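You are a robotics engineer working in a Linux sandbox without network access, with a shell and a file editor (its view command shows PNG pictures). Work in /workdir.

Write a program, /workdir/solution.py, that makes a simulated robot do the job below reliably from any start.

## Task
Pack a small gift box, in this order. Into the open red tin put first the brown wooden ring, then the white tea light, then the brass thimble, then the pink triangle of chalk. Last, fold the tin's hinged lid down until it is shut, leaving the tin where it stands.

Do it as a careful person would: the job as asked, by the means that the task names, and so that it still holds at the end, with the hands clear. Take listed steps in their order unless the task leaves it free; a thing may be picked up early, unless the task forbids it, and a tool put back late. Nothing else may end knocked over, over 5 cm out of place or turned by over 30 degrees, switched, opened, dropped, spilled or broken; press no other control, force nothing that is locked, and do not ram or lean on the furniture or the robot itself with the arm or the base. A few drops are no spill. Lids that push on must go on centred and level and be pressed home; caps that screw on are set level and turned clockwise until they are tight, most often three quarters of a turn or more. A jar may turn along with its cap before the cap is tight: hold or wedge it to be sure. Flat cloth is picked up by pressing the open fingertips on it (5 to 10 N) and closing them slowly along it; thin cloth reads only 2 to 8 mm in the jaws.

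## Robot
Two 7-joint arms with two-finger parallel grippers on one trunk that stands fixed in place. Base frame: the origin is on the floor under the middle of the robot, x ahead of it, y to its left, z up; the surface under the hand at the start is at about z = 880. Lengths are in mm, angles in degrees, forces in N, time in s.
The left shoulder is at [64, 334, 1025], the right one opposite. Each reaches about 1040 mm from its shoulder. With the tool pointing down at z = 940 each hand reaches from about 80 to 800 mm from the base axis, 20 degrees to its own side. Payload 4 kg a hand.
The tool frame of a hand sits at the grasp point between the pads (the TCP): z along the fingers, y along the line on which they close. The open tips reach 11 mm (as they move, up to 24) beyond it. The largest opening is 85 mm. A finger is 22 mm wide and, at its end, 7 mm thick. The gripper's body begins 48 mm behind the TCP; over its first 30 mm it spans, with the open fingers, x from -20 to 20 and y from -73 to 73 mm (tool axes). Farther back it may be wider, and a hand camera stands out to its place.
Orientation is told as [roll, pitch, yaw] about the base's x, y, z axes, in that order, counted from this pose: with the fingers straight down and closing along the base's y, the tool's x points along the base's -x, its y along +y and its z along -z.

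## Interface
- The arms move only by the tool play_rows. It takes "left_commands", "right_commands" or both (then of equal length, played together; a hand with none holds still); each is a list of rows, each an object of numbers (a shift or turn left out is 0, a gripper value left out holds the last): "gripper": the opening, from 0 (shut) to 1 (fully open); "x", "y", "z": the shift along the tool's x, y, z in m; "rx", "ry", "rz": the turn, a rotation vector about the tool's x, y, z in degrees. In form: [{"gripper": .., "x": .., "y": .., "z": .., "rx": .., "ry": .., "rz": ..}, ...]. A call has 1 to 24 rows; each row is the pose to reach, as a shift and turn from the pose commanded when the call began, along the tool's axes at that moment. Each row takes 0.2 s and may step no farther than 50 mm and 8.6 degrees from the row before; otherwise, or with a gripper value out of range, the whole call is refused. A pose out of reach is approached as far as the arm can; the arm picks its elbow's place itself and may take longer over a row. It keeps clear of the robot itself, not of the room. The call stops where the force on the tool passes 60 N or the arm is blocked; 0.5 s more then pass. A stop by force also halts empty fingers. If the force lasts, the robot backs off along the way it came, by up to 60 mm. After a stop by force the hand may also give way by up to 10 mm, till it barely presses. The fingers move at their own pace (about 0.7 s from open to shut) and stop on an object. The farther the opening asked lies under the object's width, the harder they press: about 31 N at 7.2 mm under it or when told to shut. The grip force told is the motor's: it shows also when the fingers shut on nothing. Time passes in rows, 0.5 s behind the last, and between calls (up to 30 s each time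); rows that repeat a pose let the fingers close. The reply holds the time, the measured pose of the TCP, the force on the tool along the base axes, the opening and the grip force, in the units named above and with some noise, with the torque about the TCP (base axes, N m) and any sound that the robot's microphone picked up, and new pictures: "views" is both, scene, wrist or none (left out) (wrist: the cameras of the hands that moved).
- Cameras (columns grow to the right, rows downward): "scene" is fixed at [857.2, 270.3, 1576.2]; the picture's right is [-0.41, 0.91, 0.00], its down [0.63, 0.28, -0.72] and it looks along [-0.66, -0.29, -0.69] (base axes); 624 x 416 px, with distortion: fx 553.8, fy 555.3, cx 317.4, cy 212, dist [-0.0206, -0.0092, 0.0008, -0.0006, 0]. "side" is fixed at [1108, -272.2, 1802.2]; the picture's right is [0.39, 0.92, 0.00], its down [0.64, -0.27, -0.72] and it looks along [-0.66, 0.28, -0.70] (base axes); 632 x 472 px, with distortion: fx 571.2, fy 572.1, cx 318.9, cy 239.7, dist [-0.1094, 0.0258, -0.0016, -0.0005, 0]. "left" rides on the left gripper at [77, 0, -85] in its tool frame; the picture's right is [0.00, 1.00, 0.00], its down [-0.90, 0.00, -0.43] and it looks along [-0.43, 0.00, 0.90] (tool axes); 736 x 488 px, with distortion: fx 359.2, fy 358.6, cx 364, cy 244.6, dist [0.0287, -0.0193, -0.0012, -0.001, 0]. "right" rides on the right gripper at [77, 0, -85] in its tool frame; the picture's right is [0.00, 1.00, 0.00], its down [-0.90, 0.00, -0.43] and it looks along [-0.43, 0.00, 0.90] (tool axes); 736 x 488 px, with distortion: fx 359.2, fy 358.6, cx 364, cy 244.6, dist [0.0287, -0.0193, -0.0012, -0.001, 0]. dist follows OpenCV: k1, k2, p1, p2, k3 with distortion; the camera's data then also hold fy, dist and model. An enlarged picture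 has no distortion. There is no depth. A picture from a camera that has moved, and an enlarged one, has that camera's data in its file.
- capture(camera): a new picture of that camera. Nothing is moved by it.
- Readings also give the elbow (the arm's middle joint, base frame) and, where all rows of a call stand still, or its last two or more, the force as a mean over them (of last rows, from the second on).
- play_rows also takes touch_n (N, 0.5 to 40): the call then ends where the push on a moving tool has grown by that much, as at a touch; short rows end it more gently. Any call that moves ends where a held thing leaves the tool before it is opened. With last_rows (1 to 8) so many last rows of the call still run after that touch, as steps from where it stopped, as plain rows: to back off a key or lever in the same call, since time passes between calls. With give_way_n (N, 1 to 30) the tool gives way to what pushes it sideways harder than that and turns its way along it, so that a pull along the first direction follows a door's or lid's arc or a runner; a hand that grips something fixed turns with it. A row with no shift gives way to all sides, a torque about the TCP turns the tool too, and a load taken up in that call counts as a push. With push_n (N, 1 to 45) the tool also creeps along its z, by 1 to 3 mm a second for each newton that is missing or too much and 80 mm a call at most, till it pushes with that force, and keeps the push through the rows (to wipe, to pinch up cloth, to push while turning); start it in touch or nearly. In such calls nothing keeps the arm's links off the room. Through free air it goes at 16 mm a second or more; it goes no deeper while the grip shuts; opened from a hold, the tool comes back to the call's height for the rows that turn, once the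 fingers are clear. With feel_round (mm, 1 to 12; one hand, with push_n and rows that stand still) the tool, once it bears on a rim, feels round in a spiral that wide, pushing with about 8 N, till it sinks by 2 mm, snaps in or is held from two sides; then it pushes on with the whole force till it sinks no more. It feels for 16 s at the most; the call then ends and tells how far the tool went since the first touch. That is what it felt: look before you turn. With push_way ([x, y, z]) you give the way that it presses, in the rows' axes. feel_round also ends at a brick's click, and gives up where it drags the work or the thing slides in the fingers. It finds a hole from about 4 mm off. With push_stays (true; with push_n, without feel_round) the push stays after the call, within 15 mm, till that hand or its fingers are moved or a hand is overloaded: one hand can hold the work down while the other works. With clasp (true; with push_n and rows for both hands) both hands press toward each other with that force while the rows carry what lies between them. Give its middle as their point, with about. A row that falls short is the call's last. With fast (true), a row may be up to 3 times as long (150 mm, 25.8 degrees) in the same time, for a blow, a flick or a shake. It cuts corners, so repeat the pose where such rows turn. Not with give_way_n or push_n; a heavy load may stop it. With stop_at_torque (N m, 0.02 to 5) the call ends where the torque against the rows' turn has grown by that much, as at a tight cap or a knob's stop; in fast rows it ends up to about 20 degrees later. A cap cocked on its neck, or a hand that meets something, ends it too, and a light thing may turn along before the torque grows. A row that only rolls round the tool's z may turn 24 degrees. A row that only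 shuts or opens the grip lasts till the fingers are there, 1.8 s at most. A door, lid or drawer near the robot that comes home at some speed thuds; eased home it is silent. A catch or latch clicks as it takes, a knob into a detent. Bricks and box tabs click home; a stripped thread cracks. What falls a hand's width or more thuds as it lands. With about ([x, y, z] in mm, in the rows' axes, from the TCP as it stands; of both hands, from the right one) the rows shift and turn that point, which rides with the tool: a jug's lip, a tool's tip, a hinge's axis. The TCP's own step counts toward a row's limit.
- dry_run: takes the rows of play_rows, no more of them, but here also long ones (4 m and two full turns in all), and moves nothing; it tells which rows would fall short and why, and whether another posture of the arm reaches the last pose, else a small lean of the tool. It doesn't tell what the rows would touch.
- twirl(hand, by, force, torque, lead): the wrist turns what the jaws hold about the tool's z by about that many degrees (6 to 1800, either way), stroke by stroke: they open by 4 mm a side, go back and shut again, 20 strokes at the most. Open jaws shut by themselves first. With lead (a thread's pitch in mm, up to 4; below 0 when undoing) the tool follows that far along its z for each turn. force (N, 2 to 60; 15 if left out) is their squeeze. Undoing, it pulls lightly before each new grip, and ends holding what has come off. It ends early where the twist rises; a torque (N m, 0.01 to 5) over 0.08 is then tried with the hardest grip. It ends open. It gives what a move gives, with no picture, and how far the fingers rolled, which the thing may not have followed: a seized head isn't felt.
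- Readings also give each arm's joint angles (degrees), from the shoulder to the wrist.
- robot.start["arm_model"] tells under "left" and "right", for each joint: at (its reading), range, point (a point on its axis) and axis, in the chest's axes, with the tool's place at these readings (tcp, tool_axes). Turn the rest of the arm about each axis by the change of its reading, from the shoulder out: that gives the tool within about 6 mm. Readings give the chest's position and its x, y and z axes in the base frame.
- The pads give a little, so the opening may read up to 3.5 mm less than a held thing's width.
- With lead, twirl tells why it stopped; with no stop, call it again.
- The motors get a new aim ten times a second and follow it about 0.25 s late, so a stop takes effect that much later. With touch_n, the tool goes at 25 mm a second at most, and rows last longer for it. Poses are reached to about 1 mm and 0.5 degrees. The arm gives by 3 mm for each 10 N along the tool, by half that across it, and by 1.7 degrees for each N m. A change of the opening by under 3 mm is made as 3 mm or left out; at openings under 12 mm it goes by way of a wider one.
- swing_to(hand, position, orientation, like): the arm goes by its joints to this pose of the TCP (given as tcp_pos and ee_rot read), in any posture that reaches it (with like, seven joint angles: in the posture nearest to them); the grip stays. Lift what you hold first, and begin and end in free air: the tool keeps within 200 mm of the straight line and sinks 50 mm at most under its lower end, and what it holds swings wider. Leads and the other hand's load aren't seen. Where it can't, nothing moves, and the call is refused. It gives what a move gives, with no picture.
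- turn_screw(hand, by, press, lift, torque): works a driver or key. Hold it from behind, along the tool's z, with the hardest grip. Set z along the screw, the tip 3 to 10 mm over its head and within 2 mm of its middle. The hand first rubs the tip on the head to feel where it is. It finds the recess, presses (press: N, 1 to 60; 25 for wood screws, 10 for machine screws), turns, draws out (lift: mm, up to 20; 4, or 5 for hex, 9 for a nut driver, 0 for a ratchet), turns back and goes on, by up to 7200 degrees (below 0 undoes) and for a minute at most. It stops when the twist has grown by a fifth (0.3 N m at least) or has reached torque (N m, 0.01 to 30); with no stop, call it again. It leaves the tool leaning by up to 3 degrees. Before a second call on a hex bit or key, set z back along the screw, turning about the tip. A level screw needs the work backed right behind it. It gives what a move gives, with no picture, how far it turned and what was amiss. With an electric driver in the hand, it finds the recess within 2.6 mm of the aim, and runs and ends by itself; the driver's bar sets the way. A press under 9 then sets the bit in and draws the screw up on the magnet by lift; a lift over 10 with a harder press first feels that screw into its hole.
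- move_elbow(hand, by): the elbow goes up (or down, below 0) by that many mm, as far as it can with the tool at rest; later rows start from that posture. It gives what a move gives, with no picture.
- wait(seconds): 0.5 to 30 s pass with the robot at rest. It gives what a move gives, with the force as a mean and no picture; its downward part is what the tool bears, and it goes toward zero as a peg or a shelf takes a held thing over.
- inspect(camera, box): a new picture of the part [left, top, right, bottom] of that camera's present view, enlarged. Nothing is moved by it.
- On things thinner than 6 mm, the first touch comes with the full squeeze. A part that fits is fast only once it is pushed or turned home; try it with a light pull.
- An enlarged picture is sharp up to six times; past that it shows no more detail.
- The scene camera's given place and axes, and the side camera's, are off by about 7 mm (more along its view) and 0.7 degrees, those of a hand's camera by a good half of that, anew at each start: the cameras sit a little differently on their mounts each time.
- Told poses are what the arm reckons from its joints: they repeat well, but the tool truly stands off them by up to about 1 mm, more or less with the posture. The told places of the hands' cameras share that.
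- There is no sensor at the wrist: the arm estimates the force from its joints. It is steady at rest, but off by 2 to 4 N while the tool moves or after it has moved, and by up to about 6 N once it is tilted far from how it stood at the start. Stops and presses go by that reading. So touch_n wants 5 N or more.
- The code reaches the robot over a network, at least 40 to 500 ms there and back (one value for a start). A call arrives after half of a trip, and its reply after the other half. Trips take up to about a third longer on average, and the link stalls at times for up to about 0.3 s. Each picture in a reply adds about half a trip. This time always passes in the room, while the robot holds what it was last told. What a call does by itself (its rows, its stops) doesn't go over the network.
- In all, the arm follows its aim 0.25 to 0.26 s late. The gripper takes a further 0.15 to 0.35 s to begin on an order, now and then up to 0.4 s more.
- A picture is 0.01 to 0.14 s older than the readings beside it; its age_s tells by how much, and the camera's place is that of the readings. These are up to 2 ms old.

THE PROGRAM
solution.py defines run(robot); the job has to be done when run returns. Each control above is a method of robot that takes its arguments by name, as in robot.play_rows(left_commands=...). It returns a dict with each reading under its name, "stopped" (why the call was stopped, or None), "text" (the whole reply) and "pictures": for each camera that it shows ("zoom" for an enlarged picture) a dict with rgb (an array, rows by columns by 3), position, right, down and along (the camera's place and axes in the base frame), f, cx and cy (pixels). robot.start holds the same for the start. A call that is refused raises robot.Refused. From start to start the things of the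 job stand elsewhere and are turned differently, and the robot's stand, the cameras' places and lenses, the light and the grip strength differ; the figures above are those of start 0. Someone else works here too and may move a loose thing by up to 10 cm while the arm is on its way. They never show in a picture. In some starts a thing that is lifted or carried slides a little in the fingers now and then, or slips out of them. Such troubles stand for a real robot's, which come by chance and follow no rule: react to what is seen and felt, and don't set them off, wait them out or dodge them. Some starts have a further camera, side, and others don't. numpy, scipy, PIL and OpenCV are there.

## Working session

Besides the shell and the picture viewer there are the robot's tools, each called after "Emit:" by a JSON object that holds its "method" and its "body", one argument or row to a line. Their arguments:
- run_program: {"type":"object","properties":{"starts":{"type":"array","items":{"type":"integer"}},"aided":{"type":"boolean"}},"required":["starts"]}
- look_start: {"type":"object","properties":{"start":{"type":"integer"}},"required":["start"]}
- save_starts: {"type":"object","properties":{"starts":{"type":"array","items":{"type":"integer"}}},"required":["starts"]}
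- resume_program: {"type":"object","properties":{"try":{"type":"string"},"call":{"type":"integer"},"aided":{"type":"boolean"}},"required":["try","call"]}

Start 0 reads:
t: 0.0
left_tcp_pos: [322.1, 195.0, 1216.8]
left_ee_rot: [0.1, 0.0, 0.0]
left_force: [0.0, 0.0, 0.0]
left_moment: [0.0, 0.0, 0.0]
left_finger_gap: 85.3
left_grip_force: 0.1
left_joint angles: [48.7, -1.9, 20.7, 76.8, 0.7, 105.0, 152.1]
left_elbow: [57.1, 341.9, 1445.0]
right_tcp_pos: [355.5, -125.3, 1152.8]
right_ee_rot: [0.0, 0.0, 0.0]
right_force: [0.0, 0.0, 0.0]
right_moment: [0.0, 0.0, 0.0]
right_finger_gap: 85.3
right_grip_force: 0.0
right_joint angles: [27.8, 6.4, -7.8, 80.1, 0.9, 93.5, 144.4]
right_elbow: [103.1, -313.0, 1442.9]
chest position: [-0.0, -0.0, 1024.9]
chest axes: [[1.0, 0.0, 0.0], [0.0, 1.0, 0.0], [0.0, 0.0, 1.0]]
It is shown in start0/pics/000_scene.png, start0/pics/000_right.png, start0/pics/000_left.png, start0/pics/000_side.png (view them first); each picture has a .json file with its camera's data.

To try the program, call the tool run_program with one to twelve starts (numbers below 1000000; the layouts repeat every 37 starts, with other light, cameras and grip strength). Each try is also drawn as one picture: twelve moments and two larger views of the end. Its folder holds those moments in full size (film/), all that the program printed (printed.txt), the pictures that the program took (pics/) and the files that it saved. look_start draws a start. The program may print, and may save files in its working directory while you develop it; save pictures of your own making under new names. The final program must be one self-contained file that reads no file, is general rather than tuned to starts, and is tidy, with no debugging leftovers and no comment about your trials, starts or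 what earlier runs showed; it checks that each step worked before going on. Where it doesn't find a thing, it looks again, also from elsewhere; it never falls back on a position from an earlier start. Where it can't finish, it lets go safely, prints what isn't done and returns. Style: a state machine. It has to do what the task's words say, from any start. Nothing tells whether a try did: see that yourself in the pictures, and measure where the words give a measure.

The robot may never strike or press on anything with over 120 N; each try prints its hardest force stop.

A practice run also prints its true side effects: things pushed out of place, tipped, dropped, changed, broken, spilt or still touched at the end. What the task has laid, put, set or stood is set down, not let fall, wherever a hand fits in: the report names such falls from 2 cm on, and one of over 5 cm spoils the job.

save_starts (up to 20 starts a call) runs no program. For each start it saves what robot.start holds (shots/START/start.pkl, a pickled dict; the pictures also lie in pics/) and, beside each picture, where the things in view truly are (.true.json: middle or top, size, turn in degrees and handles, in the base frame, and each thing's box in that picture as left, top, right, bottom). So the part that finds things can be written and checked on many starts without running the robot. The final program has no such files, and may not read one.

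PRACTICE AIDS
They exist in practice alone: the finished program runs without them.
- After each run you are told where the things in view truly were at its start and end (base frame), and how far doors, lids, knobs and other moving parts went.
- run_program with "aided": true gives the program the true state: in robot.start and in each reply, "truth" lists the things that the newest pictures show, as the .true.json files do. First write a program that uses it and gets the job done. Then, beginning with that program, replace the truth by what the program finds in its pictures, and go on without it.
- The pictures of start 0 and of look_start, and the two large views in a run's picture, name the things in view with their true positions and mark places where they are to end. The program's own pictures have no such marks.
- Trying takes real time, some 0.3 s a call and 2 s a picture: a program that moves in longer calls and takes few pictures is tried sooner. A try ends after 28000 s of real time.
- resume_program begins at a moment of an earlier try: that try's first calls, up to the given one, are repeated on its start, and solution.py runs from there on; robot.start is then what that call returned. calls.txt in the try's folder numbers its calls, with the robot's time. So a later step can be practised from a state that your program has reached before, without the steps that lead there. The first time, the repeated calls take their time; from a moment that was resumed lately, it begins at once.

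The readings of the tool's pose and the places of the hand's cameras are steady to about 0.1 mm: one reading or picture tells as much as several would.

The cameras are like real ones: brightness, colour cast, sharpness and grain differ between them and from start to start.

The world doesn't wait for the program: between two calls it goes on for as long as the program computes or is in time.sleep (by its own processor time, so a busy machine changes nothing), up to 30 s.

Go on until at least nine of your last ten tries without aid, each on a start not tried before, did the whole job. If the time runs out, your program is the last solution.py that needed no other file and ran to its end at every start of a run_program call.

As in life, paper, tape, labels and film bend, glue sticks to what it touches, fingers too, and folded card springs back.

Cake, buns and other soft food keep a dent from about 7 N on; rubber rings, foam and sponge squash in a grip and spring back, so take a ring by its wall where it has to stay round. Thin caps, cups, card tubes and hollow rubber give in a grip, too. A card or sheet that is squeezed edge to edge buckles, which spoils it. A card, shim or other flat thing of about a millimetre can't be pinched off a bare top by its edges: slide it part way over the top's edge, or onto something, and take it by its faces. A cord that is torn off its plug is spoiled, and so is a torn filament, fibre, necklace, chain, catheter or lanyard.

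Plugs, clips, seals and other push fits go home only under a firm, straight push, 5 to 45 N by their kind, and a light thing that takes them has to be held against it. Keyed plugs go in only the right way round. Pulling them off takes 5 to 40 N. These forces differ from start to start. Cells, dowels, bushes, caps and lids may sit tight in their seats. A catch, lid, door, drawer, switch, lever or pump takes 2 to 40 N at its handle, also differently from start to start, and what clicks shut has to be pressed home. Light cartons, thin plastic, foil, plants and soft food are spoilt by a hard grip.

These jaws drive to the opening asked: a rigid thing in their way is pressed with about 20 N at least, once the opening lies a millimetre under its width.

```bash
cd /workdir; ls -laR . | head -50; cat start0/pics/*.json; nproc; python3 -c "import cv2, scipy, numpy; print(cv2.__version__, scipy.__version__, numpy.__version__)"
```

```text
.:
total 16
drwxr-xr-x  4 agent agent 4096 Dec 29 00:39 .
drwxr-xr-x 22 root  root  4096 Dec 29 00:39 ..
drwxr-xr-x  2 agent agent 4096 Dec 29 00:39 pics
drwxr-xr-x  3 agent agent 4096 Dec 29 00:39 start0

./pics:
total 8
drwxr-xr-x 2 agent agent 4096 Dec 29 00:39 .
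drwxr-xr-x 4 agent agent 4096 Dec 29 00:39 ..

./start0:
total 12
drwxr-xr-x 3 agent agent 4096 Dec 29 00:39 .
drwxr-xr-x 4 agent agent 4096 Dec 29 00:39 ..
drwxr-xr-x 2 agent agent 4096 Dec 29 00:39 pics

./start0/pics:
total 1936
drwxr-xr-x 2 agent agent   4096 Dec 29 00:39 .
drwxr-xr-x 3 agent agent   4096 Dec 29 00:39 ..
-rw-r--r-- 1 agent agent    271 Jan  1  1970 000_left.json
-rw-r--r-- 1 agent agent 541910 Jan  1  1970 000_left.png
-rw-r--r-- 1 agent agent    271 Jan  1  1970 000_right.json
-rw-r--r-- 1 agent agent 533865 Jan  1  1970 000_right.png
-rw-r--r-- 1 agent agent    274 Jan  1  1970 000_scene.json
-rw-r--r-- 1 agent agent 386977 Jan  1  1970 000_scene.png
-rw-r--r-- 1 agent agent    277 Jan  1  1970 000_side.json
-rw-r--r-- 1 agent agent 485538 Jan  1  1970 000_side.png
{"position": [244.8, 194.4, 1301.2], "right": [-0.0014, 1.0, 0.0017], "down": [0.9026, 0.0005, 0.4305], "along": [0.4305, 0.002, -0.9026], "f": 359.2, "cx": 364.0, "cy": 244.6, "fy": 358.6, "dist": [0.0287, -0.0193, -0.0012, -0.001, 0], "model": "radial", "age_s": 0.016}{"position": [278.5, -125.7, 1237.3], "right": [0.0001, 1.0, 0.0004], "down": [0.9019, -0.0004, 0.432], "along": [0.432, 0.0003, -0.9019], "f": 359.2, "cx": 364.0, "cy": 244.6, "fy": 358.6, "dist": [0.0287, -0.0193, -0.0012, -0.001, 0], "model": "radial", "age_s": 0.018}{"position": [857.2, 270.3, 1576.2], "right": [-0.405, 0.9143, 0.0], "down": [0.633, 0.2804, -0.7216], "along": [-0.6598, -0.2923, -0.6923], "f": 553.8, "cx": 317.4, "cy": 212.0, "fy": 555.3, "dist": [-0.0206, -0.0092, 0.0008, -0.0006, 0], "model": "radial", "age_s": 0.075}{"position": [1108.0, -272.2, 1802.2], "right": [0.3861, 0.9225, 0.0], "down": [0.6416, -0.2685, -0.7185], "along": [-0.6628, 0.2774, -0.6955], "f": 571.2, "cx": 318.9, "cy": 239.7, "fy":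 572.1, "dist": [-0.1094, 0.0258, -0.0016, -0.0005, 0], "model": "radial", "age_s": 0.107}2
4.12.0 1.16.1 2.3.5
```

View /workdir/start0/pics/000_scene.png

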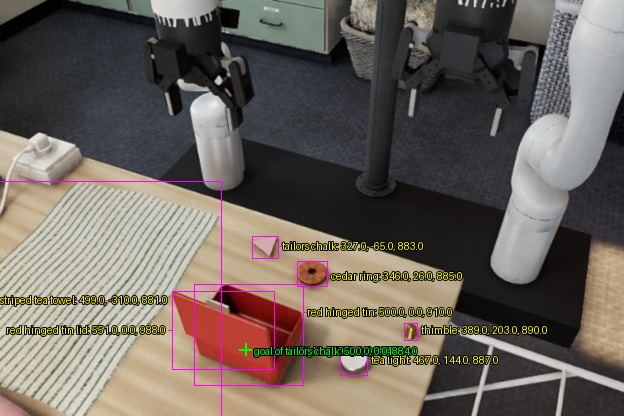

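View /workdir/start0/pics/000_right.png

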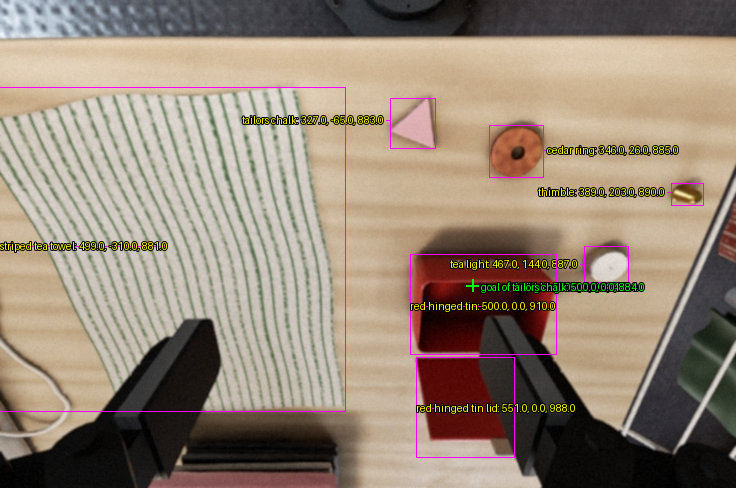

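View /workdir/start0/pics/000_left.png

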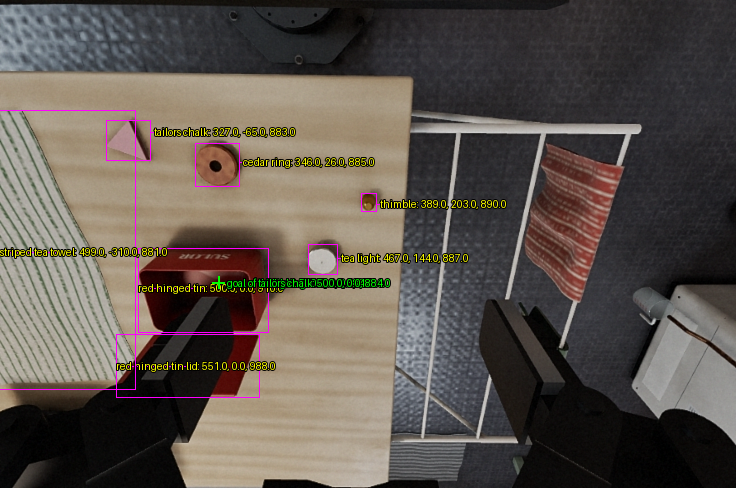

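View /workdir/start0/pics/000_side.png

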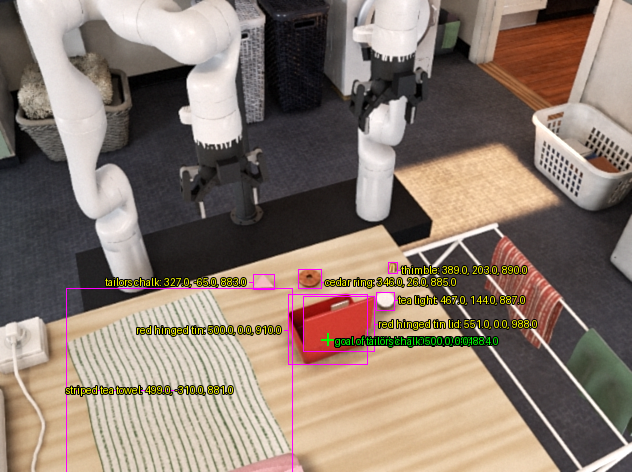

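Emit:
{"method": "save_starts", "body": {
  "starts": [0,1,2,3,4,5,6,7,8,9,10,11,12,13,14,15,16,17,18,19]
}}

```text
shots/0: start.pkl, pics/000_scene.true.json, pics/000_right.true.json, pics/000_left.true.json, pics/000_side.true.json
shots/1: start.pkl, pics/000_scene.true.json, pics/000_right.true.json, pics/000_left.true.json, pics/000_side.true.json
shots/2: start.pkl, pics/000_scene.true.json, pics/000_right.true.json, pics/000_left.true.json, pics/000_side.true.json
shots/3: start.pkl, pics/000_scene.true.json, pics/000_right.true.json, pics/000_left.true.json, pics/000_side.true.json
shots/4: start.pkl, pics/000_scene.true.json, pics/000_right.true.json, pics/000_left.true.json, pics/000_side.true.json
shots/5: start.pkl, pics/000_scene.true.json, pics/000_right.true.json, pics/000_left.true.json, pics/000_side.true.json
shots/6: start.pkl, pics/000_scene.true.json, pics/000_right.true.json, pics/000_left.true.json, pics/000_side.true.json
shots/7: start.pkl, pics/000_scene.true.json, pics/000_right.true.json, pics/000_left.true.json, pics/000_side.true.json
shots/8: start.pkl, pics/000_scene.true.json, pics/000_right.true.json, pics/000_left.true.json, pics/000_side.true.json
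shots/9: start.pkl, pics/000_scene.true.json, pics/000_right.true.json, pics/000_left.true.json, pics/000_side.true.json
shots/10: start.pkl, pics/000_scene.true.json, pics/000_right.true.json, pics/000_left.true.json, pics/000_side.true.json
shots/11: start.pkl, pics/000_scene.true.json, pics/000_right.true.json, pics/000_left.true.json, pics/000_side.true.json
shots/12: start.pkl, pics/000_scene.true.json, pics/000_right.true.json, pics/000_left.true.json, pics/000_side.true.json
shots/13: start.pkl, pics/000_scene.true.json, pics/000_right.true.json, pics/000_left.true.json, pics/000_side.true.json
shots/14: start.pkl, pics/000_scene.true.json, pics/000_right.true.json, pics/000_left.true.json, pics/000_side.true.json
shots/15: start.pkl, pics/000_scene.true.json, pics/000_right.true.json, pics/000_left.true.json, pics/000_side.true.json
shots/16: start.pkl, pics/000_scene.true.json, pics/000_right.true.json, pics/000_left.true.json, pics/000_side.true.json
shots/17: start.pkl, pics/000_scene.true.json, pics/000_right.true.json, pics/000_left.true.json, pics/000_side.true.json
shots/18: start.pkl, pics/000_scene.true.json, pics/000_right.true.json, pics/000_left.true.json, pics/000_side.true.json
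shots/19: start.pkl, pics/000_scene.true.json, pics/000_right.true.json, pics/000_left.true.json, pics/000_side.true.json
```

```bash
cd /workdir; ls -R shots/0; cat shots/0/pics/000_right.true.json; echo; python3 -c "
import pickle
d=pickle.load(open('shots/0/start.pkl','rb'))
for k,v in d.items():
    if k=='pictures':
        for c,p in v.items(): print(c,{a:(b if a!='rgb' else b.shape) for a,b in p.items()})
    else: print(k, repr(v))
"
```

```text
shots/0:
pics
start.pkl

shots/0/pics:
000_left.json
000_left.png
000_left.true.json
000_right.json
000_right.png
000_right.true.json
000_scene.json
000_scene.png
000_scene.true.json
000_side.json
000_side.png
000_side.true.json
{"time_s": 0.0, "things": [{"name": "cedar ring", "centre": [346.0, 26.0, 885.0], "size": [48.0, 46.0, 10.0], "yaw": 47.0, "tilt": 0, "foot_top_z": [880.0, 890.0], "box": [489, 125, 543, 177]}, {"name": "red hinged tin", "top": [500.0, 0.0, 884.0], "size": [120.0, 80.0], "yaw": -90.0}, {"name": "tea light", "centre": [467.0, 144.0, 887.0], "size": [38.0, 38.0, 15.0], "yaw": 13.0, "tilt": 0, "foot_top_z": [880.0, 895.0], "box": [584, 246, 628, 282]}, {"name": "thimble", "centre": [389.0, 203.0, 890.0], "size": [19.0, 19.0, 21.0], "yaw": -153.0, "tilt": 0, "foot_top_z": [880.0, 901.0], "box": [671, 183, 703, 205]}, {"name": "tailors chalk", "centre": [327.0, -65.0, 883.0], "size": [44.0, 40.0, 7.0], "yaw": -50.0, "tilt": 0, "foot_top_z": [880.0, 887.0], "box": [390, 98, 435, 148]}, {"name": "red hinged tin lid", "centre": [551.0, 0.0, 988.0], "handles": [[553.0, 0.0, 1041.0]], "moves": "turns", "axis": [0.0, 1.0, 0.0], "pivot": [547.0, 0.0, 940.0], "now": 92.0, "shut_open": [0.0, 105.0], "box": [416, 357, 514, 457]}, {"name": "red hinged tin", "centre": [500.0, 0.0, 910.0], "size": [130.0, 90.0, 60.0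], "yaw": -90.0, "tilt": 0, "foot_top_z": [880.0, 940.0], "box": [410, 254, 556, 354]}, {"name": "striped tea towel", "centre": [499.0, -310.0, 881.0], "corners": [[289.0, -180.0, 881.0], [318.0, -480.0, 881.0], [719.0, -446.0, 881.0], [691.0, -146.0, 881.0]], "top_z": 881.0, "own_corners": [[719.0, -446.0, 881.0], [691.0, -146.0, 881.0], [289.0, -180.0, 881.0], [318.0, -480.0, 881.0]], "lies_open": 1.0, "box": [-15, 87, 345, 411]}]}
stopped None
text 't: 0.0\nleft_tcp_pos: [322.1, 195.0, 1216.8]\nleft_ee_rot: [0.1, 0.0, 0.0]\nleft_force: [0.0, 0.0, 0.0]\nleft_moment: [0.0, 0.0, 0.0]\nleft_finger_gap: 85.3\nleft_grip_force: 0.1\nleft_joint angles: [48.7, -1.9, 20.7, 76.8, 0.7, 105.0, 152.1]\nleft_elbow: [57.1, 341.9, 1445.0]\nright_tcp_pos: [355.5, -125.3, 1152.8]\nright_ee_rot: [0.0, 0.0, 0.0]\nright_force: [0.0, 0.0, 0.0]\nright_moment: [0.0, 0.0, 0.0]\nright_finger_gap: 85.3\nright_grip_force: 0.0\nright_joint angles: [27.8, 6.4, -7.8, 80.1, 0.9, 93.5, 144.4]\nright_elbow: [103.1, -313.0, 1442.9]\nchest position: [-0.0, -0.0, 1024.9]\nchest axes: [[1.0, 0.0, 0.0], [0.0, 1.0, 0.0], [0.0, 0.0, 1.0]]'
t 0.0
left_tcp_pos [322.1, 195.0, 1216.8]
left_ee_rot [0.1, 0.0, 0.0]
left_force [0.0, 0.0, 0.0]
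left_moment [0.0, 0.0, 0.0]
left_finger_gap 85.3
left_grip_force 0.1
left_joint angles [48.7, -1.9, 20.7, 76.8, 0.7, 105.0, 152.1]
left_elbow [57.1, 341.9, 1445.0]
right_tcp_pos [355.5, -125.3, 1152.8]
right_ee_rot [0.0, 0.0, 0.0]
right_force [0.0, 0.0, 0.0]
right_moment [0.0, 0.0, 0.0]
right_finger_gap 85.3
right_grip_force 0.0
right_joint angles [27.8, 6.4, -7.8, 80.1, 0.9, 93.5, 144.4]
right_elbow [103.1, -313.0, 1442.9]
chest position [-0.0, -0.0, 1024.9]
chest axes [[1.0, 0.0, 0.0], [0.0, 1.0, 0.0], [0.0, 0.0, 1.0]]
scene {'position': array([ 857.2,  270.3, 1576.2]), 'right': array([-0.405 ,  0.9143,  0.    ]), 'down': array([ 0.633 ,  0.2804, -0.7216]), 'along': array([-0.6598, -0.2923, -0.6923]), 'f': 553.8, 'cx': 317.4, 'cy': 212.0, 'fy': 555.3, 'dist': array([-0.0206, -0.0092,  0.0008, -0.0006,  0.    ]), 'model': 'radial', 'age_s': 0.075, 'rgb': (416, 624, 3)}
right {'position': array([ 278.5, -125.7, 1237.3]), 'right': array([1.e-04, 1.e+00, 4.e-04]), 'down': array([ 9.019e-01, -4.000e-04,  4.320e-01]), 'along': array([ 4.320e-01,  3.000e-04, -9.019e-01]), 'f': 359.2, 'cx': 364.0, 'cy': 244.6, 'fy': 358.6, 'dist': array([ 0.0287, -0.0193, -0.0012, -0.001 ,  0.    ]), 'model': 'radial', 'age_s': 0.018, 'rgb': (488, 736, 3)}
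left {'position': array([ 244.8,  194.4, 1301.2]), 'right': array([-0.0014,  1.    ,  0.0017]), 'down': array([9.026e-01, 5.000e-04, 4.305e-01]), 'along': array([ 0.4305,  0.002 , -0.9026]), 'f': 359.2, 'cx': 364.0, 'cy': 244.6, 'fy': 358.6, 'dist': array([ 0.0287, -0.0193, -0.0012, -0.001 ,  0.    ]), 'model': 'radial', 'age_s': 0.016, 'rgb': (488, 736, 3)}
side {'position': array([1108. , -272.2, 1802.2]), 'right': array([0.3861, 0.9225, 0.    ]), 'down': array([ 0.6416, -0.2685, -0.7185]), 'along': array([-0.6628,  0.2774, -0.6955]), 'f': 571.2, 'cx': 318.9, 'cy': 239.7, 'fy': 572.1, 'dist': array([-0.1094,  0.0258, -0.0016, -0.0005,  0.    ]), 'model': 'radial', 'age_s': 0.107, 'rgb': (472, 632, 3)}
arm_model {'left': {'at': [48.72, -1.85, 20.68, 76.85, 0.74, 104.97, 152.1], 'range': [[-175.0, 175.0], [-126.0, 126.0], [-175.0, 175.0], [2.0, 145.0], [-175.0, 175.0], [-117.0, 117.0], [-175.0, 175.0]], 'point': [[60.0, 330.0, -128.4], [64.0, 333.5, 0.0], [64.3, 342.9, 210.3], [56.9, 342.3, 420.6], [231.9, 242.5, 474.2], [322.4, 194.5, 501.4], [322.1, 194.7, 334.0]], 'axis': [[0.0, 0.0, -1.0], [0.7515, 0.6598, 0.0], [-0.0213, 0.0243, 0.9995], [0.4702, 0.8825, -0.0114], [0.8543, -0.4518, 0.2569], [0.4672, 0.8841, 0.0011], [-0.0008, 0.0017, -1.0]], 'slides': [False, False, False, False, False, False, False], 'tcp': [322.0, 194.9, 191.9], 'tool_axes': [[-1.0, -0.0008, 0.0008], [-0.0008, 1.0, 0.0017], [-0.0008, 0.0017, -1.0]]}, 'right': {'at': [27.8, 6.43, -7.84, 80.13, 0.88, 93.46, 144.42], 'range': [[-175.0, 175.0], [-126.0, 126.0], [-175.0, 175.0], [2.0, 145.0], [-175.0, 175.0], [-117.0, 117.0], [-175.0, 175.0]], 'point': [[60.0, -330.0, -128.4], [62.5, -334.8, 0.0], [86.3, -329.4, 209.1], [103.4, -313.2, 418.2], [269.0, -187.1, 431.1], [354.9, -125.5, 437.5], [355.0, -125.3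, 270.1]], 'axis': [[0.0, 0.0, 1.0], [-0.4664, 0.8846, 0.0], [-0.099, -0.0522, -0.9937], [-0.5819, 0.8131, 0.0153], [-0.8122, -0.5802, -0.0611], [-0.5812, 0.8137, 0.0], [-0.0007, -0.0005, 1.0]], 'slides': [False, False, False, False, False, False, False], 'tcp': [355.1, -125.2, 128.0], 'tool_axes': [[-1.0, 0.0008, -0.0007], [0.0008, 1.0, 0.0005], [0.0007, 0.0005, -1.0]]}}
```

Emit:
{"method": "save_starts", "body": {
  "starts": [20,21,22,23,24,25,26,27,28,29,30,31,32,33,34,35,36,37,38,39]
}}

```text
shots/20: start.pkl, pics/000_scene.true.json, pics/000_right.true.json, pics/000_left.true.json, pics/000_side.true.json
shots/21: start.pkl, pics/000_scene.true.json, pics/000_right.true.json, pics/000_left.true.json, pics/000_side.true.json
shots/22: start.pkl, pics/000_scene.true.json, pics/000_right.true.json, pics/000_left.true.json, pics/000_side.true.json
shots/23: start.pkl, pics/000_scene.true.json, pics/000_right.true.json, pics/000_left.true.json, pics/000_side.true.json
shots/24: start.pkl, pics/000_scene.true.json, pics/000_right.true.json, pics/000_left.true.json, pics/000_side.true.json
shots/25: start.pkl, pics/000_scene.true.json, pics/000_right.true.json, pics/000_left.true.json, pics/000_side.true.json
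shots/26: start.pkl, pics/000_scene.true.json, pics/000_right.true.json, pics/000_left.true.json, pics/000_side.true.json
shots/27: start.pkl, pics/000_scene.true.json, pics/000_right.true.json, pics/000_left.true.json, pics/000_side.true.json
shots/28: start.pkl, pics/000_scene.true.json, pics/000_right.true.json, pics/000_left.true.json, pics/000_side.true.json
shots/29: start.pkl, pics/000_scene.true.json, pics/000_right.true.json, pics/000_left.true.json, pics/000_side.true.json
shots/30: start.pkl, pics/000_scene.true.json, pics/000_right.true.json, pics/000_left.true.json, pics/000_side.true.json
shots/31: start.pkl, pics/000_scene.true.json, pics/000_right.true.json, pics/000_left.true.json, pics/000_side.true.json
shots/32: start.pkl, pics/000_scene.true.json, pics/000_right.true.json, pics/000_left.true.json, pics/000_side.true.json
shots/33: start.pkl, pics/000_scene.true.json, pics/000_right.true.json, pics/000_left.true.json, pics/000_side.true.json
shots/34: start.pkl, pics/000_scene.true.json, pics/000_right.true.json, pics/000_left.true.json, pics/000_side.true.json
shots/35: start.pkl, pics/000_scene.true.json, pics/000_right.true.json, pics/000_left.true.json, pics/000_side.true.json
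shots/36: start.pkl, pics/000_scene.true.json, pics/000_right.true.json, pics/000_left.true.json, pics/000_side.true.json
shots/37: start.pkl, pics/000_scene.true.json, pics/000_right.true.json, pics/000_left.true.json, pics/000_side.true.json
shots/38: start.pkl, pics/000_scene.true.json, pics/000_right.true.json, pics/000_left.true.json, pics/000_side.true.json
shots/39: start.pkl, pics/000_scene.true.json, pics/000_right.true.json, pics/000_left.true.json, pics/000_side.true.json
```

```bash
cd /workdir; mkdir -p dev; cat > dev/summ.py <<'E'
import json,pickle,glob,sys
import numpy as np
def truth(s):
    T={}
    for f in glob.glob(f'/workdir/shots/{s}/pics/*.true.json'):
        for t in json.load(open(f))['things']:
            k=t['name']+('_in' if 'top' in t else '')
            T[k]=t
    return T
if __name__=='__main__':
  for s in range(40):
    T=truth(s); d=pickle.load(open(f'/workdir/shots/{s}/start.pkl','rb'))
    print('==',s,list(d['pictures']),d['left_tcp_pos'],d['left_ee_rot'],d['right_tcp_pos'],d['right_ee_rot'],d['chest position'], d['pictures']['left']['rgb'].shape)
    for k in sorted(T):
        t=T[k]
        if 'lid' in k and 'pivot' in t: print('   ',k,t['centre'],t['handles'],t['axis'],t['pivot'],t['now'],t['shut_open'])
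        elif k.endswith('_in'): pass
        else: print('   ',k,t.get('centre'),t.get('size'),t.get('yaw'),t.get('tilt'))
E
python3 dev/summ.py | sed 's/\.0//g' | head -230
```

```text
== 0 ['scene', 'right', 'left', 'side'] [322.1, 195, 1216.8] [0.1, 0, 0] [355.5, -125.3, 1152.8] [0, 0, 0] [-0, -0, 1024.9] (488, 736, 3)
    cedar ring [346, 26, 885] [48, 46, 10] 47 0
    red hinged tin [500, 0, 910] [130, 90, 60] -90 0
    red hinged tin lid [551, 0, 988] [[553, 0, 1041]] [0, 1, 0] [547, 0, 940] 92 [0, 105]
    striped tea towel [499, -310, 881] None None None
    tailors chalk [327, -65, 883] [44, 40, 7] -50 0
    tea light [467, 144, 887] [38, 38, 15] 13 0
    thimble [389, 203, 890] [19, 19, 21] -153 0
== 1 ['scene', 'right', 'left', 'side'] [366.1, 89.7, 1173.9] [0, 0, 0.2] [396.7, -231.8, 1152.4] [0, 0, 0.1] [0.1, -0, 1024.7] (488, 736, 3)
    cedar ring [237, -154, 885] [48, 46, 10] -141 0
    folded hand towel [788, -327, 966] None None None
    red hinged tin [450, -50, 910] [130, 90, 60] -90 0
    red hinged tin lid [501, -50, 988] [[503, -50, 1041]] [0, 1, 0] [497, -50, 940] 92 [0, 105]
    striped tea towel [450, -360, 881] None None None
    tailors chalk [364, 40, 883] [44, 40, 7] 157 0
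    tea light [552, -46, 887] [38, 38, 15] 120 0
    thimble [335, -153, 890] [19, 19, 21] 105 0
== 2 ['scene', 'right', 'left', 'side'] [416.3, 195.7, 1153] [-0.1, -0.1, 0.1] [353.8, -128.6, 1186.7] [0, 0, 0] [0.1, 0.1, 1024.8] (488, 736, 3)
    cedar ring [452, -114, 885] [48, 46, 10] -105 0
    red hinged tin [500, 0, 910] [130, 90, 60] -90 0
    red hinged tin lid [551, 0, 988] [[553, 0, 1041]] [0, 1, 0] [547, 0, 940] 92 [0, 105]
    striped tea towel [500, -310, 881] None None None
    tailors chalk [385, 205, 883] [44, 40, 7] -136 0
    tea light [350, 38, 887] [38, 38, 15] 58 0
    thimble [366, -120, 890] [19, 19, 21] -16 0
== 3 ['scene', 'right', 'left', 'side'] [370, 65.3, 1173.3] [-0.1, 0, 0.1] [334, -173.7, 1195.5] [0.1, -0.1, 0] [0.1, 0, 1024.8] (488, 736, 3)
    cedar ring [338, -142, 885] [48, 46, 10] -119 0
    red hinged tin [550, -100, 910] [130, 90, 60] -90 0
    red hinged tin lid [601, -100, 988] [[603, -100, 1041]] [0, 1, 0] [597, -100, 940] 92 [0, 105]
    striped tea towel [550, -410, 881] None None None
    tailors chalk [356, 84, 883] [44, 40, 7] 100 0
    tea light [571, 106, 887] [38, 38, 15] -122 0
    thimble [335, -220, 890] [19, 19, 21] 129 0
== 4 ['scene', 'right', 'left', 'side'] [362.4, 102.7, 1152.1] [0.1, 0.1, 0.2] [324.7, -190.6, 1232.5] [0, 0, 0] [-0.2, 0.1, 1024.9] (488, 736, 3)
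    cedar ring [383, 89, 885] [48, 46, 10] -57 0
    red hinged tin [450, -50, 910] [130, 90, 60] -90 0
    red hinged tin lid [501, -50, 988] [[503, -50, 1041]] [0, 1, 0] [497, -50, 940] 92 [0, 105]
    striped tea towel [450, -360, 881] None None None
    tailors chalk [308, 137, 883] [44, 40, 7] -51 0
    tea light [272, -127, 887] [38, 38, 15] 44 0
    thimble [337, -146, 890] [19, 19, 21] 108 0
== 5 ['scene', 'right', 'left', 'side'] [370.8, 61.6, 1196.2] [0.1, 0.1, -0.1] [382.3, -256.6, 1152.2] [0, -0.1, -0.1] [-0, -0, 1024.8] (488, 736, 3)
    cedar ring [277, -65, 885] [48, 46, 10] -176 0
    red hinged tin [500, -100, 910] [130, 90, 60] -90 0
    red hinged tin lid [551, -100, 988] [[553, -100, 1041]] [0, 1, 0] [547, -100, 940] 92 [0, 105]
    striped tea towel [500, -410, 881] None None None
    tailors chalk [408, -180, 883] [44, 40, 7] -102 0
    tea light [458, 102, 887] [38, 38, 15] 4 0
    thimble [404, -101, 890] [19, 19, 21] -28 0
== 6 ['scene', 'right', 'left', 'side'] [311.7, 211.6, 1229.3] [0, 0, 0.1] [371.9, -55.6, 1196.9] [0, 0, 0] [-0, 0.1, 1024.9] (488, 736, 3)
    cedar ring [340, 84, 885] [48, 46, 10] -150 0
    red hinged tin [500, 0, 910] [130, 90, 60] -90 0
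    red hinged tin lid [551, 0, 988] [[553, 0, 1041]] [0, 1, 0] [547, 0, 940] 92 [0, 105]
    striped tea towel [500, -310, 881] None None None
    tailors chalk [613, 223, 883] [44, 40, 7] -30 0
    tea light [300, 208, 887] [38, 38, 15] -121 0
    thimble [494, 193, 890] [19, 19, 21] -165 0
== 7 ['scene', 'right', 'left', 'side'] [325.6, 187.9, 1205.9] [-0.1, 0, 0] [357.4, -116.4, 1152.3] [0, 0, 0] [0.1, -0, 1024.7] (488, 736, 3)
    cedar ring [329, -26, 885] [48, 46, 10] -35 0
    red hinged tin [550, -50, 910] [130, 90, 60] -90 0
    red hinged tin lid [601, -50, 988] [[603, -50, 1041]] [0, 1, 0] [597, -50, 940] 92 [0, 105]
    striped tea towel [549, -360, 881] None None None
    tailors chalk [500, 157, 883] [44, 40, 7] 97 0
    tea light [379, 144, 887] [38, 38, 15] -129 0
    thimble [342, 54, 890] [19, 19, 21] -56 0
== 8 ['scene', 'right', 'left', 'side'] [361.6, 103.8, 1152.6] [0, 0, 0] [395.6, -234.2, 1152.3] [0, 0, 0.1] [0.1, -0, 1024.9] (488, 736, 3)
    cedar ring [422, -210, 885] [48, 46, 10] -14 0
    red hinged tin [500, -100, 910] [130, 90, 60] -90 0
    red hinged tin lid [551, -100, 988] [[553, -100, 1041]] [0, 1, 0] [547, -100, 940] 92 [0, 105]
    striped tea towel [500, -410, 881] None None None
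    tailors chalk [311, -76, 883] [44, 40, 7] -115 0
    tea light [345, 119, 887] [38, 38, 15] -54 0
    thimble [397, 17, 890] [19, 19, 21] 24 0
== 9 ['scene', 'right', 'left', 'side'] [355.4, 124.2, 1151.8] [0.1, 0.1, 0.2] [401.1, -224.5, 1152.4] [0, 0, 0] [-0.1, 0.1, 1024.7] (488, 736, 3)
    cedar ring [331, -32, 885] [48, 46, 10] -59 0
    red hinged tin [500, -50, 910] [130, 90, 60] -90 0
    red hinged tin lid [551, -50, 988] [[553, -50, 1041]] [0, 1, 0] [547, -50, 940] 92 [0, 105]
    striped tea towel [499, -360, 881] None None None
    tailors chalk [371, 39, 883] [44, 40, 7] -100 0
    tea light [595, 17, 887] [38, 38, 15] 30 0
    thimble [450, 41, 890] [19, 19, 21] -160 0
== 10 ['scene', 'right', 'left', 'side'] [329.6, 181.4, 1226] [-0.2, 0, 0.2] [349, -140.4, 1217.6] [-0.2, -0.1, 0.1] [-0, -0, 1024.8] (488, 736, 3)
    cedar ring [415, 66, 885] [48, 46, 10] 152 0
    red hinged tin [550, -50, 910] [130, 90, 60] -90 0
    red hinged tin lid [601, -50, 988] [[603, -50, 1041]] [0, 1, 0] [597, -50, 940] 92 [0, 105]
    striped tea towel [549, -360, 881] None None None
    tailors chalk [442, 164, 883] [44, 40, 7] 119 0
    tea light [531, 56, 887] [38, 38, 15] 51 0
    thimble [449, -25, 890] [19, 19, 21] -83 0
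== 11 ['scene', 'right', 'left', 'side'] [353.6, 129.1, 1176.3] [0, 0, 0.1] [352.1, -134.7, 1152.6] [0.2, 0, -0.2] [0.1, 0.2, 1025] (488, 736, 3)
    cedar ring [374, -36, 885] [48, 46, 10] 143 0
    red hinged tin [500, -50, 910] [130, 90, 60] -90 0
    red hinged tin lid [551, -50, 988] [[553, -50, 1041]] [0, 1, 0] [547, -50, 940] 92 [0, 105]
    striped tea towel [500, -360, 881] None None None
    tailors chalk [513, 154, 883] [44, 40, 7] -150 0
    tea light [307, 118, 887] [38, 38, 15] 78 0
    thimble [293, 73, 890] [19, 19, 21] -86 0
== 12 ['scene', 'right', 'left', 'side'] [349.9, 138.5, 1230.5] [0, 0, 0.1] [360.1, -109.2, 1152.3] [0, 0, 0] [0.1, 0.1, 1024.7] (488, 736, 3)
    cedar ring [331, -158, 885] [48, 46, 10] 84 0
    red hinged tin [550, -50, 910] [130, 90, 60] -90 0
    red hinged tin lid [601, -50, 988] [[603, -50, 1041]] [0, 1, 0] [597, -50, 940] 92 [0, 105]
    striped tea towel [550, -360, 881] None None None
    tailors chalk [468, 159, 883] [44, 40, 7] -116 0
    tea light [591, 73, 887] [38, 38, 15] -2 0
    thimble [561, 149, 890] [19, 19, 21] -62 0
== 13 ['scene', 'right', 'left', 'side'] [420.4, 186.1, 1152.6] [-0.1, 0, 0] [346, -146.7, 1188.4] [0, 0, 0.1] [0.2, -0.1, 1024.8] (488, 736, 3)
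    cedar ring [308, -5, 885] [48, 46, 10] -152 0
    red hinged tin [500, -50, 910] [130, 90, 60] -90 0
    red hinged tin lid [551, -50, 988] [[553, -50, 1041]] [0, 1, 0] [547, -50, 940] 92 [0, 105]
    striped tea towel [500, -360, 881] None None None
    tailors chalk [608, 174, 883] [44, 40, 7] -140 0
    tea light [271, 125, 887] [38, 38, 15] 92 0
    thimble [384, -142, 890] [19, 19, 21] 23 0
== 14 ['scene', 'right', 'left', 'side'] [377.2, 264.1, 1152.4] [0, -0.1, 0.1] [369.2, -73.3, 1152.8] [0, -0.1, 0] [-0, 0, 1024.8] (488, 736, 3)
    cedar ring [284, 133, 885] [48, 46, 10] -128 0
    red hinged tin [450, 0, 910] [130, 90, 60] -90 0
    red hinged tin lid [501, 0, 988] [[503, 0, 1041]] [0, 1, 0] [497, 0, 940] 92 [0, 105]
    striped tea towel [449, -310, 881] None None None
    tailors chalk [538, 71, 883] [44, 40, 7] 175 0
    tea light [469, 196, 887] [38, 38, 15] -167 0
    thimble [373, 175, 890] [19, 19, 21] -70 0
== 15 ['scene', 'right', 'left', 'side'] [418.1, 190.8, 1152.1] [0, 0, 0] [325.8, -188.8, 1200.5] [-0.1, 0.1, 0] [-0.1, 0, 1024.8] (488, 736, 3)
    cedar ring [283, 82, 885] [48, 46, 10] 87 0
    red hinged tin [500, -50, 910] [130, 90, 60] -90 0
    red hinged tin lid [551, -50, 988] [[553, -50, 1041]] [0, 1, 0] [547, -50, 940] 92 [0, 105]
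    striped tea towel [499, -360, 881] None None None
    tailors chalk [493, 117, 883] [44, 40, 7] 3 0
    tea light [342, 14, 887] [38, 38, 15] -87 0
    thimble [466, -144, 890] [19, 19, 21] -4 0
== 16 ['scene', 'right', 'left', 'side'] [457.9, 38.7, 1152.5] [0, 0, 0] [362.7, -281.9, 1152.3] [0, 0, 0] [-0.1, 0.1, 1024.7] (488, 736, 3)
    cedar ring [368, -214, 885] [48, 46, 10] 3 0
    red hinged tin [500, -100, 910] [130, 90, 60] -90 0
    red hinged tin lid [551, -100, 988] [[553, -100, 1041]] [0, 1, 0] [547, -100, 940] 92 [0, 105]
    striped tea towel [500, -410, 881] None None None
    tailors chalk [313, -77, 883] [44, 40, 7] -174 0
    tea light [285, -153, 887] [38, 38, 15] 33 0
    thimble [429, -106, 890] [19, 19, 21] -118 0
== 17 ['scene', 'right', 'left', 'side'] [402.8, 222, 1178.1] [0, 0, 0] [359.1, -112, 1194.9] [0, 0, 0] [0.2, -0.1, 1024.8] (488, 736, 3)
    cedar ring [348, -60, 885] [48, 46, 10] 103 0
    red hinged tin [450, -50, 910] [130, 90, 60] -90 0
    red hinged tin lid [501, -50, 988] [[503, -50, 1041]] [0, 1, 0] [497, -50, 940] 92 [0, 105]
    striped tea towel [449, -360, 881] None None None
    tailors chalk [385, 170, 883] [44, 40, 7] 73 0
    tea light [458, 143, 887] [38, 38, 15] -118 0
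    thimble [284, 136, 890] [19, 19, 21] 176 0
== 18 ['scene', 'right', 'left', 'side'] [344.9, 149.8, 1226.8] [0, 0, 0.1] [342.7, -154.8, 1205.6] [0, 0, 0.2] [0, 0.1, 1024.7] (488, 736, 3)
    cedar ring [281, -131, 885] [48, 46, 10] -144 0
    red hinged tin [500, -50, 910] [130, 90, 60] -90 0
    red hinged tin lid [551, -50, 988] [[553, -50, 1041]] [0, 1, 0] [547, -50, 940] 92 [0, 105]
    striped tea towel [500, -360, 881] None None None
    tailors chalk [362, 138, 883] [44, 40, 7] 25 0
    tea light [417, -84, 887] [38, 38, 15] 100 0
    thimble [296, 24, 890] [19, 19, 21] 161 0
== 19 ['scene', 'right', 'left', 'side'] [423.9, 178.3, 1152.5] [0, 0, 0] [362, -101.5, 1152.2] [0, 0, 0] [-0.1, -0.1, 1024.9] (488, 736, 3)
    cedar ring [346, -130, 885] [48, 46, 10] 158 0
    red hinged tin [450, -50, 910] [130, 90, 60] -90 0
    red hinged tin lid [501, -50, 988] [[503, -50, 1041]] [0, 1, 0] [497, -50, 940] 92 [0, 105]
    striped tea towel [449, -360, 881] None None None
    tailors chalk [429, 155, 883] [44, 40, 7] 73 0
    tea light [502, 135, 887] [38, 38, 15] -140 0
    thimble [357, 151, 890] [19, 19, 21] 36 0
== 20 ['scene', 'right', 'left', 'side'] [328.1, 183.9, 1188.3] [0, 0, 0] [362.1, -101.5, 1152.9] [0.1, -0.1, 0] [-0.2, 0.1, 1024.7] (488, 736, 3)
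    cedar ring [346, -109, 885] [48, 46, 10] 164 0
    red hinged tin [550, 0, 910] [130, 90, 60] -90 0
    red hinged tin lid [601, 0, 988] [[603, 0, 1041]] [0, 1, 0] [597, 0, 940] 92 [0, 105]
    striped tea towel [550, -310, 881] None None None
    tailors chalk [676, 131, 883] [44, 40, 7] -179 0
    tea light [340, 88, 887] [38, 38, 15] 4 0
    thimble [356, 38, 890] [19, 19, 21] -83 0
== 21 ['scene', 'right', 'left', 'side'] [399.1, 228.8, 1153.3] [0, -0.2, -0.1] [354.2, -126.7, 1188.8] [0, 0, 0] [-0, 0.1, 1024.9] (488, 736, 3)
    cedar ring [422, -62, 885] [48, 46, 10] -55 0
    red hinged tin [550, -50, 910] [130, 90, 60] -90 0
    red hinged tin lid [601, -50, 988] [[603, -50, 1041]] [0, 1, 0] [597, -50, 940] 92 [0, 105]
    striped tea towel [549, -360, 881] None None None
    tailors chalk [456, 157, 883] [44, 40, 7] -145 0
    tea light [526, 95, 887] [38, 38, 15] -101 0
    thimble [480, 106, 890] [19, 19, 21] 2 0
== 22 ['scene', 'right', 'left', 'side'] [334.5, 171.9, 1217.6] [0.1, 0.1, 0] [358.4, -112.9, 1152.3] [0, 0, 0] [-0.2, 0.1, 1024.8] (488, 736, 3)
    cedar ring [350, -55, 885] [48, 46, 10] 37 0
    red hinged tin [450, 0, 910] [130, 90, 60] -90 0
    red hinged tin lid [501, 0, 988] [[503, 0, 1041]] [0, 1, 0] [497, 0, 940] 92 [0, 105]
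    striped tea towel [449, -310, 881] None None None
    tailors chalk [506, 131, 883] [44, 40, 7] 85 0
    tea light [251, -83, 887] [38, 38, 15] 43 0
    thimble [328, 212, 890] [19, 19, 21] -55 0
== 23 ['scene', 'right', 'left', 'side'] [351.1, 134.3, 1198.1] [0, 0, -0.1] [418, -191.9, 1152.8] [0.1, -0.1, -0.1] [0.1, 0.1, 1024.9] (488, 736, 3)
    cedar ring [341, 119, 885] [48, 46, 10] -91 0
    ironing press plug [305, -560, 928] [36, 36, 53] 90 0
    red hinged tin [500, 0, 910] [130, 90, 60] -90 0
    red hinged tin lid [551, 0, 988] [[553, 0, 1041]] [0, 1, 0] [547, 0, 940] 92 [0, 105]
    striped tea towel [499, -310, 881] None None None
    tailors chalk [399, -72, 883] [44, 40, 7] -40 0
    tea light [274, -33, 887] [38, 38, 15] 93 0
    thimble [512, 134, 890] [19, 19, 21] 66 0
== 24 ['scene', 'right', 'left', 'side'] [413.7, 200.8, 1152.1] [0, 0, 0] [369.3, -70.4, 1152.4] [0, 0, 0] [0.3, -0.1, 1024.9] (488, 736, 3)
    cedar ring [333, -11, 885] [48, 46, 10] 125 0
    red hinged tin [500, 0, 910] [130, 90, 60] -90 0
    red hinged tin lid [551, 0, 988] [[553, 0, 1041]] [0, 1, 0] [547, 0, 940] 92 [0, 105]
    striped tea towel [499, -310, 881] None None None
    tailors chalk [307, 138, 883] [44, 40, 7] 169 0
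    tea light [406, 228, 887] [38, 38, 15] -24 0
    thimble [356, 89, 890] [19, 19, 21] -48 0
== 25 ['scene', 'right', 'left', 'side'] [338.6, 164, 1225.7] [0, 0, 0] [345.4, -148.6, 1217.8] [0.1, 0.1, 0] [0.1, 0.1, 1024.8] (488, 736, 3)
    cedar ring [335, 17, 885] [48, 46, 10] 56 0
    red hinged tin [550, -50, 910] [130, 90, 60] -90 0
    red hinged tin lid [601, -50, 988] [[603, -50, 1041]] [0, 1, 0] [597, -50, 940] 92 [0, 105]
    striped tea towel [549, -360, 881] None None None
    tailors chalk [684, 100, 883] [44, 40, 7] -87 0
    tea light [420, 43, 887] [38, 38, 15] 132 0
    thimble [363, 137, 890] [19, 19, 21] 138 0
== 26 ['scene', 'right', 'left', 'side'] [342.6, 155.3, 1176.8] [-0.1, 0.1, 0] [353.6, -128, 1204.1] [0, 0, 0.1] [0, -0.1, 1024.8] (488, 736, 3)
    cedar ring [312, -39, 885] [48, 46, 10] -131 0
    red hinged tin [500, -50, 910] [130, 90, 60] -90 0
    red hinged tin lid [551, -50, 988] [[553, -50, 1041]] [0, 1, 0] [547, -50, 940] 92 [0, 105]
    striped tea towel [499, -360, 881] None None None
    tailors chalk [313, 167, 883] [44, 40, 7] 110 0
    tea light [519, 149, 887] [38, 38, 15] 162 0
    thimble [435, 52, 890] [19, 19, 21] -62 0
== 27 ['scene', 'right', 'left', 'side'] [417.7, 191.5, 1151.9] [0, 0, -0.2] [412.6, -202.3, 1152.4] [0, 0, 0] [0.2, -0, 1024.9] (488, 736, 3)
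    cedar ring [359, 33, 885] [48, 46, 10] 77 0
    red hinged tin [550, -50, 910] [130, 90, 60] -90 0
    red hinged tin lid [601, -50, 988] [[603, -50, 1041]] [0, 1, 0] [597, -50, 940] 92 [0, 105]
    striped tea towel [549, -360, 881] None None None
    tailors chalk [517, 178, 883] [44, 40, 7] -101 0
    tea light [579, 61, 887] [38, 38, 15] -83 0
    thimble [364, -177, 890] [19, 19, 21] -65 0
== 28 ['scene', 'right', 'left', 'side'] [426.4, 170.5, 1152.7] [0, 0, 0.1] [410.5, -206.8, 1152.2] [0, 0, 0] [-0.1, -0.2, 1025] (488, 736, 3)
    cedar ring [264, -96, 885] [48, 46, 10] 38 0
    folded hand towel [788, -327, 966] None None None
    red hinged tin [450, -50, 910] [130, 90, 60] -90 0
```

```bash
cd /workdir; python3 dev/summ.py | sed 's/\.0//g' | tail -n +230 | grep -v "lid\|towel"; cat > dev/mont.py <<'E'
import sys,pickle,cv2,numpy as np
cam=sys.argv[1]; ss=[int(a) for a in sys.argv[3:]]
ims=[]
for s in ss:
    d=pickle.load(open(f'/workdir/shots/{s}/start.pkl','rb'))
    im=cv2.resize(d['pictures'][cam]['rgb'][:,:,::-1],(490,326),interpolation=cv2.INTER_AREA).copy()
    cv2.putText(im,str(s),(5,20),0,0.7,(0,255,255),2); ims.append(im)
while len(ims)%4: ims.append(ims[0]*0)
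cv2.imwrite(sys.argv[2],np.vstack([np.hstack(ims[i:i+4]) for i in range(0,len(ims),4)]))
E
python3 dev/mont.py right dev/m1.png $(seq 0 15); python3 dev/mont.py scene dev/m2.png $(seq 0 15)
```

```text
    red hinged tin [450, -50, 910] [130, 90, 60] -90 0
    tailors chalk [233, 79, 883] [44, 40, 7] 110 0
    tea light [412, 112, 887] [38, 38, 15] 99 0
    thimble [473, 45, 890] [19, 19, 21] -119 0
== 29 ['scene', 'right', 'left', 'side'] [401.5, 223.6, 1152.4] [0, 0, 0] [421.9, -183.9, 1153] [-0.1, -0.2, 0] [0, 0.1, 1024.7] (488, 736, 3)
    cedar ring [255, -48, 885] [48, 46, 10] 124 0
    red hinged tin [450, 0, 910] [130, 90, 60] -90 0
    tailors chalk [357, 186, 883] [44, 40, 7] 135 0
    tea light [433, -120, 887] [38, 38, 15] 80 0
    thimble [267, 172, 890] [19, 19, 21] -25 0
== 30 ['scene', 'right', 'left', 'side'] [418.8, 189.5, 1152.4] [0, 0, 0] [417.2, -193.1, 1152.6] [0, 0, 0] [-0, -0, 1024.9] (488, 736, 3)
    cedar ring [394, -51, 885] [48, 46, 10] 57 0
    ironing press plug [305, -560, 928] [36, 36, 53] 90 0
    red hinged tin [500, 0, 910] [130, 90, 60] -90 0
    tailors chalk [300, -59, 883] [44, 40, 7] -24 0
    tea light [400, 188, 887] [38, 38, 15] 48 0
    thimble [505, 115, 890] [19, 19, 21] 61 0
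== 31 ['scene', 'right', 'left', 'side'] [428.2, 168.4, 1152.4] [0, 0, 0] [346, -147.2, 1224.9] [0, 0, 0] [0.1, -0.1, 1024.8] (488, 736, 3)
    cedar ring [308, -76, 885] [48, 46, 10] 13 0
    red hinged tin [500, -50, 910] [130, 90, 60] -90 0
    tailors chalk [344, 37, 883] [44, 40, 7] -133 0
    tea light [272, -150, 887] [38, 38, 15] 103 0
    thimble [505, 90, 890] [19, 19, 21] 30 0
== 32 ['scene', 'right', 'left', 'side'] [420.9, 184.2, 1151.7] [-0.1, 0.2, 0] [365.4, -88.4, 1152.3] [0, 0, 0] [0, 0, 1024.8] (488, 736, 3)
    cedar ring [398, 124, 885] [48, 46, 10] -119 0
    red hinged tin [500, 0, 910] [130, 90, 60] -90 0
    tailors chalk [597, 121, 883] [44, 40, 7] 94 0
    tea light [342, -3, 887] [38, 38, 15] -147 0
    thimble [341, 133, 890] [19, 19, 21] -62 0
== 33 ['scene', 'right', 'left', 'side'] [419.8, 186.1, 1152] [0, 0.1, 0.1] [335.4, -169.6, 1202.6] [0, 0.1, 0.1] [0, -0.1, 1024.8] (488, 736, 3)
    cedar ring [274, -154, 885] [48, 46, 10] 12 0
    red hinged tin [500, -50, 910] [130, 90, 60] -90 0
    tailors chalk [388, 146, 883] [44, 40, 7] -26 0
    tea light [393, -4, 887] [38, 38, 15] 99 0
    thimble [456, 110, 890] [19, 19, 21] 101 0
== 34 ['scene', 'right', 'left', 'side'] [326.8, 186.3, 1190.9] [0, 0, 0] [364.3, -94.3, 1152.2] [-0.1, 0, 0] [-0, 0.1, 1025] (488, 736, 3)
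    cedar ring [232, 110, 885] [48, 46, 10] -176 0
    red hinged tin [450, 0, 910] [130, 90, 60] -90 0
    tailors chalk [561, 213, 883] [44, 40, 7] -61 0
    tea light [481, 180, 887] [38, 38, 15] -35 0
    thimble [371, 74, 890] [19, 19, 21] 30 0
== 35 ['scene', 'right', 'left', 'side'] [418.3, 191, 1152.1] [0, 0, 0] [424.5, -177, 1152.3] [0, 0, 0.1] [0, 0, 1025] (488, 736, 3)
    cedar ring [388, -91, 885] [48, 46, 10] 151 0
    red hinged tin [500, -100, 910] [130, 90, 60] -90 0
    tailors chalk [324, 85, 883] [44, 40, 7] 28 0
    tea light [496, 116, 887] [38, 38, 15] 101 0
    thimble [430, 64, 890] [19, 19, 21] -122 0
== 36 ['scene', 'right', 'left', 'side'] [319.2, 197.9, 1209.1] [0.1, 0.1, -0.1] [362.9, -101.3, 1152.6] [0, 0, 0.1] [0.2, 0.2, 1024.8] (488, 736, 3)
    cedar ring [352, -40, 885] [48, 46, 10] -73 0
    red hinged tin [450, 0, 910] [130, 90, 60] -90 0
    tailors chalk [267, -75, 883] [44, 40, 7] 144 0
    tea light [514, 153, 887] [38, 38, 15] -138 0
    thimble [417, 159, 890] [19, 19, 21] -103 0
== 37 ['scene', 'right', 'left', 'side'] [322.4, 193.5, 1229.4] [0, 0.1, 0] [360.7, -107.9, 1152.3] [0.1, 0, 0] [-0.1, 0, 1024.9] (488, 736, 3)
    cedar ring [346, 26, 885] [48, 46, 10] 47 0
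    red hinged tin [500, 0, 910] [130, 90, 60] -90 0
    tailors chalk [327, -65, 883] [44, 40, 7] -49 0
    tea light [467, 144, 887] [38, 38, 15] 13 0
    thimble [389, 203, 890] [19, 19, 21] -153 0
== 38 ['scene', 'right', 'left', 'side'] [358.7, 113.8, 1177] [0, 0, 0] [405.2, -217.4, 1152.7] [0, -0.1, -0.3] [-0.1, 0.1, 1024.7] (488, 736, 3)
    cedar ring [237, -154, 885] [48, 46, 10] -141 0
    red hinged tin [450, -50, 910] [130, 90, 60] -90 0
    tailors chalk [364, 39, 883] [44, 40, 7] 157 0
    tea light [552, -46, 887] [38, 38, 15] 120 0
    thimble [335, -153, 890] [19, 19, 21] 105 0
== 39 ['scene', 'right', 'left', 'side'] [418.9, 190.3, 1152.4] [0, 0, 0.1] [351.7, -133.8, 1152.4] [0, 0, 0] [-0, 0.1, 1024.7] (488, 736, 3)
    cedar ring [452, -114, 885] [48, 46, 10] -105 0
    red hinged tin [500, 0, 910] [130, 90, 60] -90 0
    tailors chalk [385, 205, 883] [44, 40, 7] -136 0
    tea light [350, 38, 887] [38, 38, 15] 58 0
    thimble [366, -120, 890] [19, 19, 21] -16 0
```

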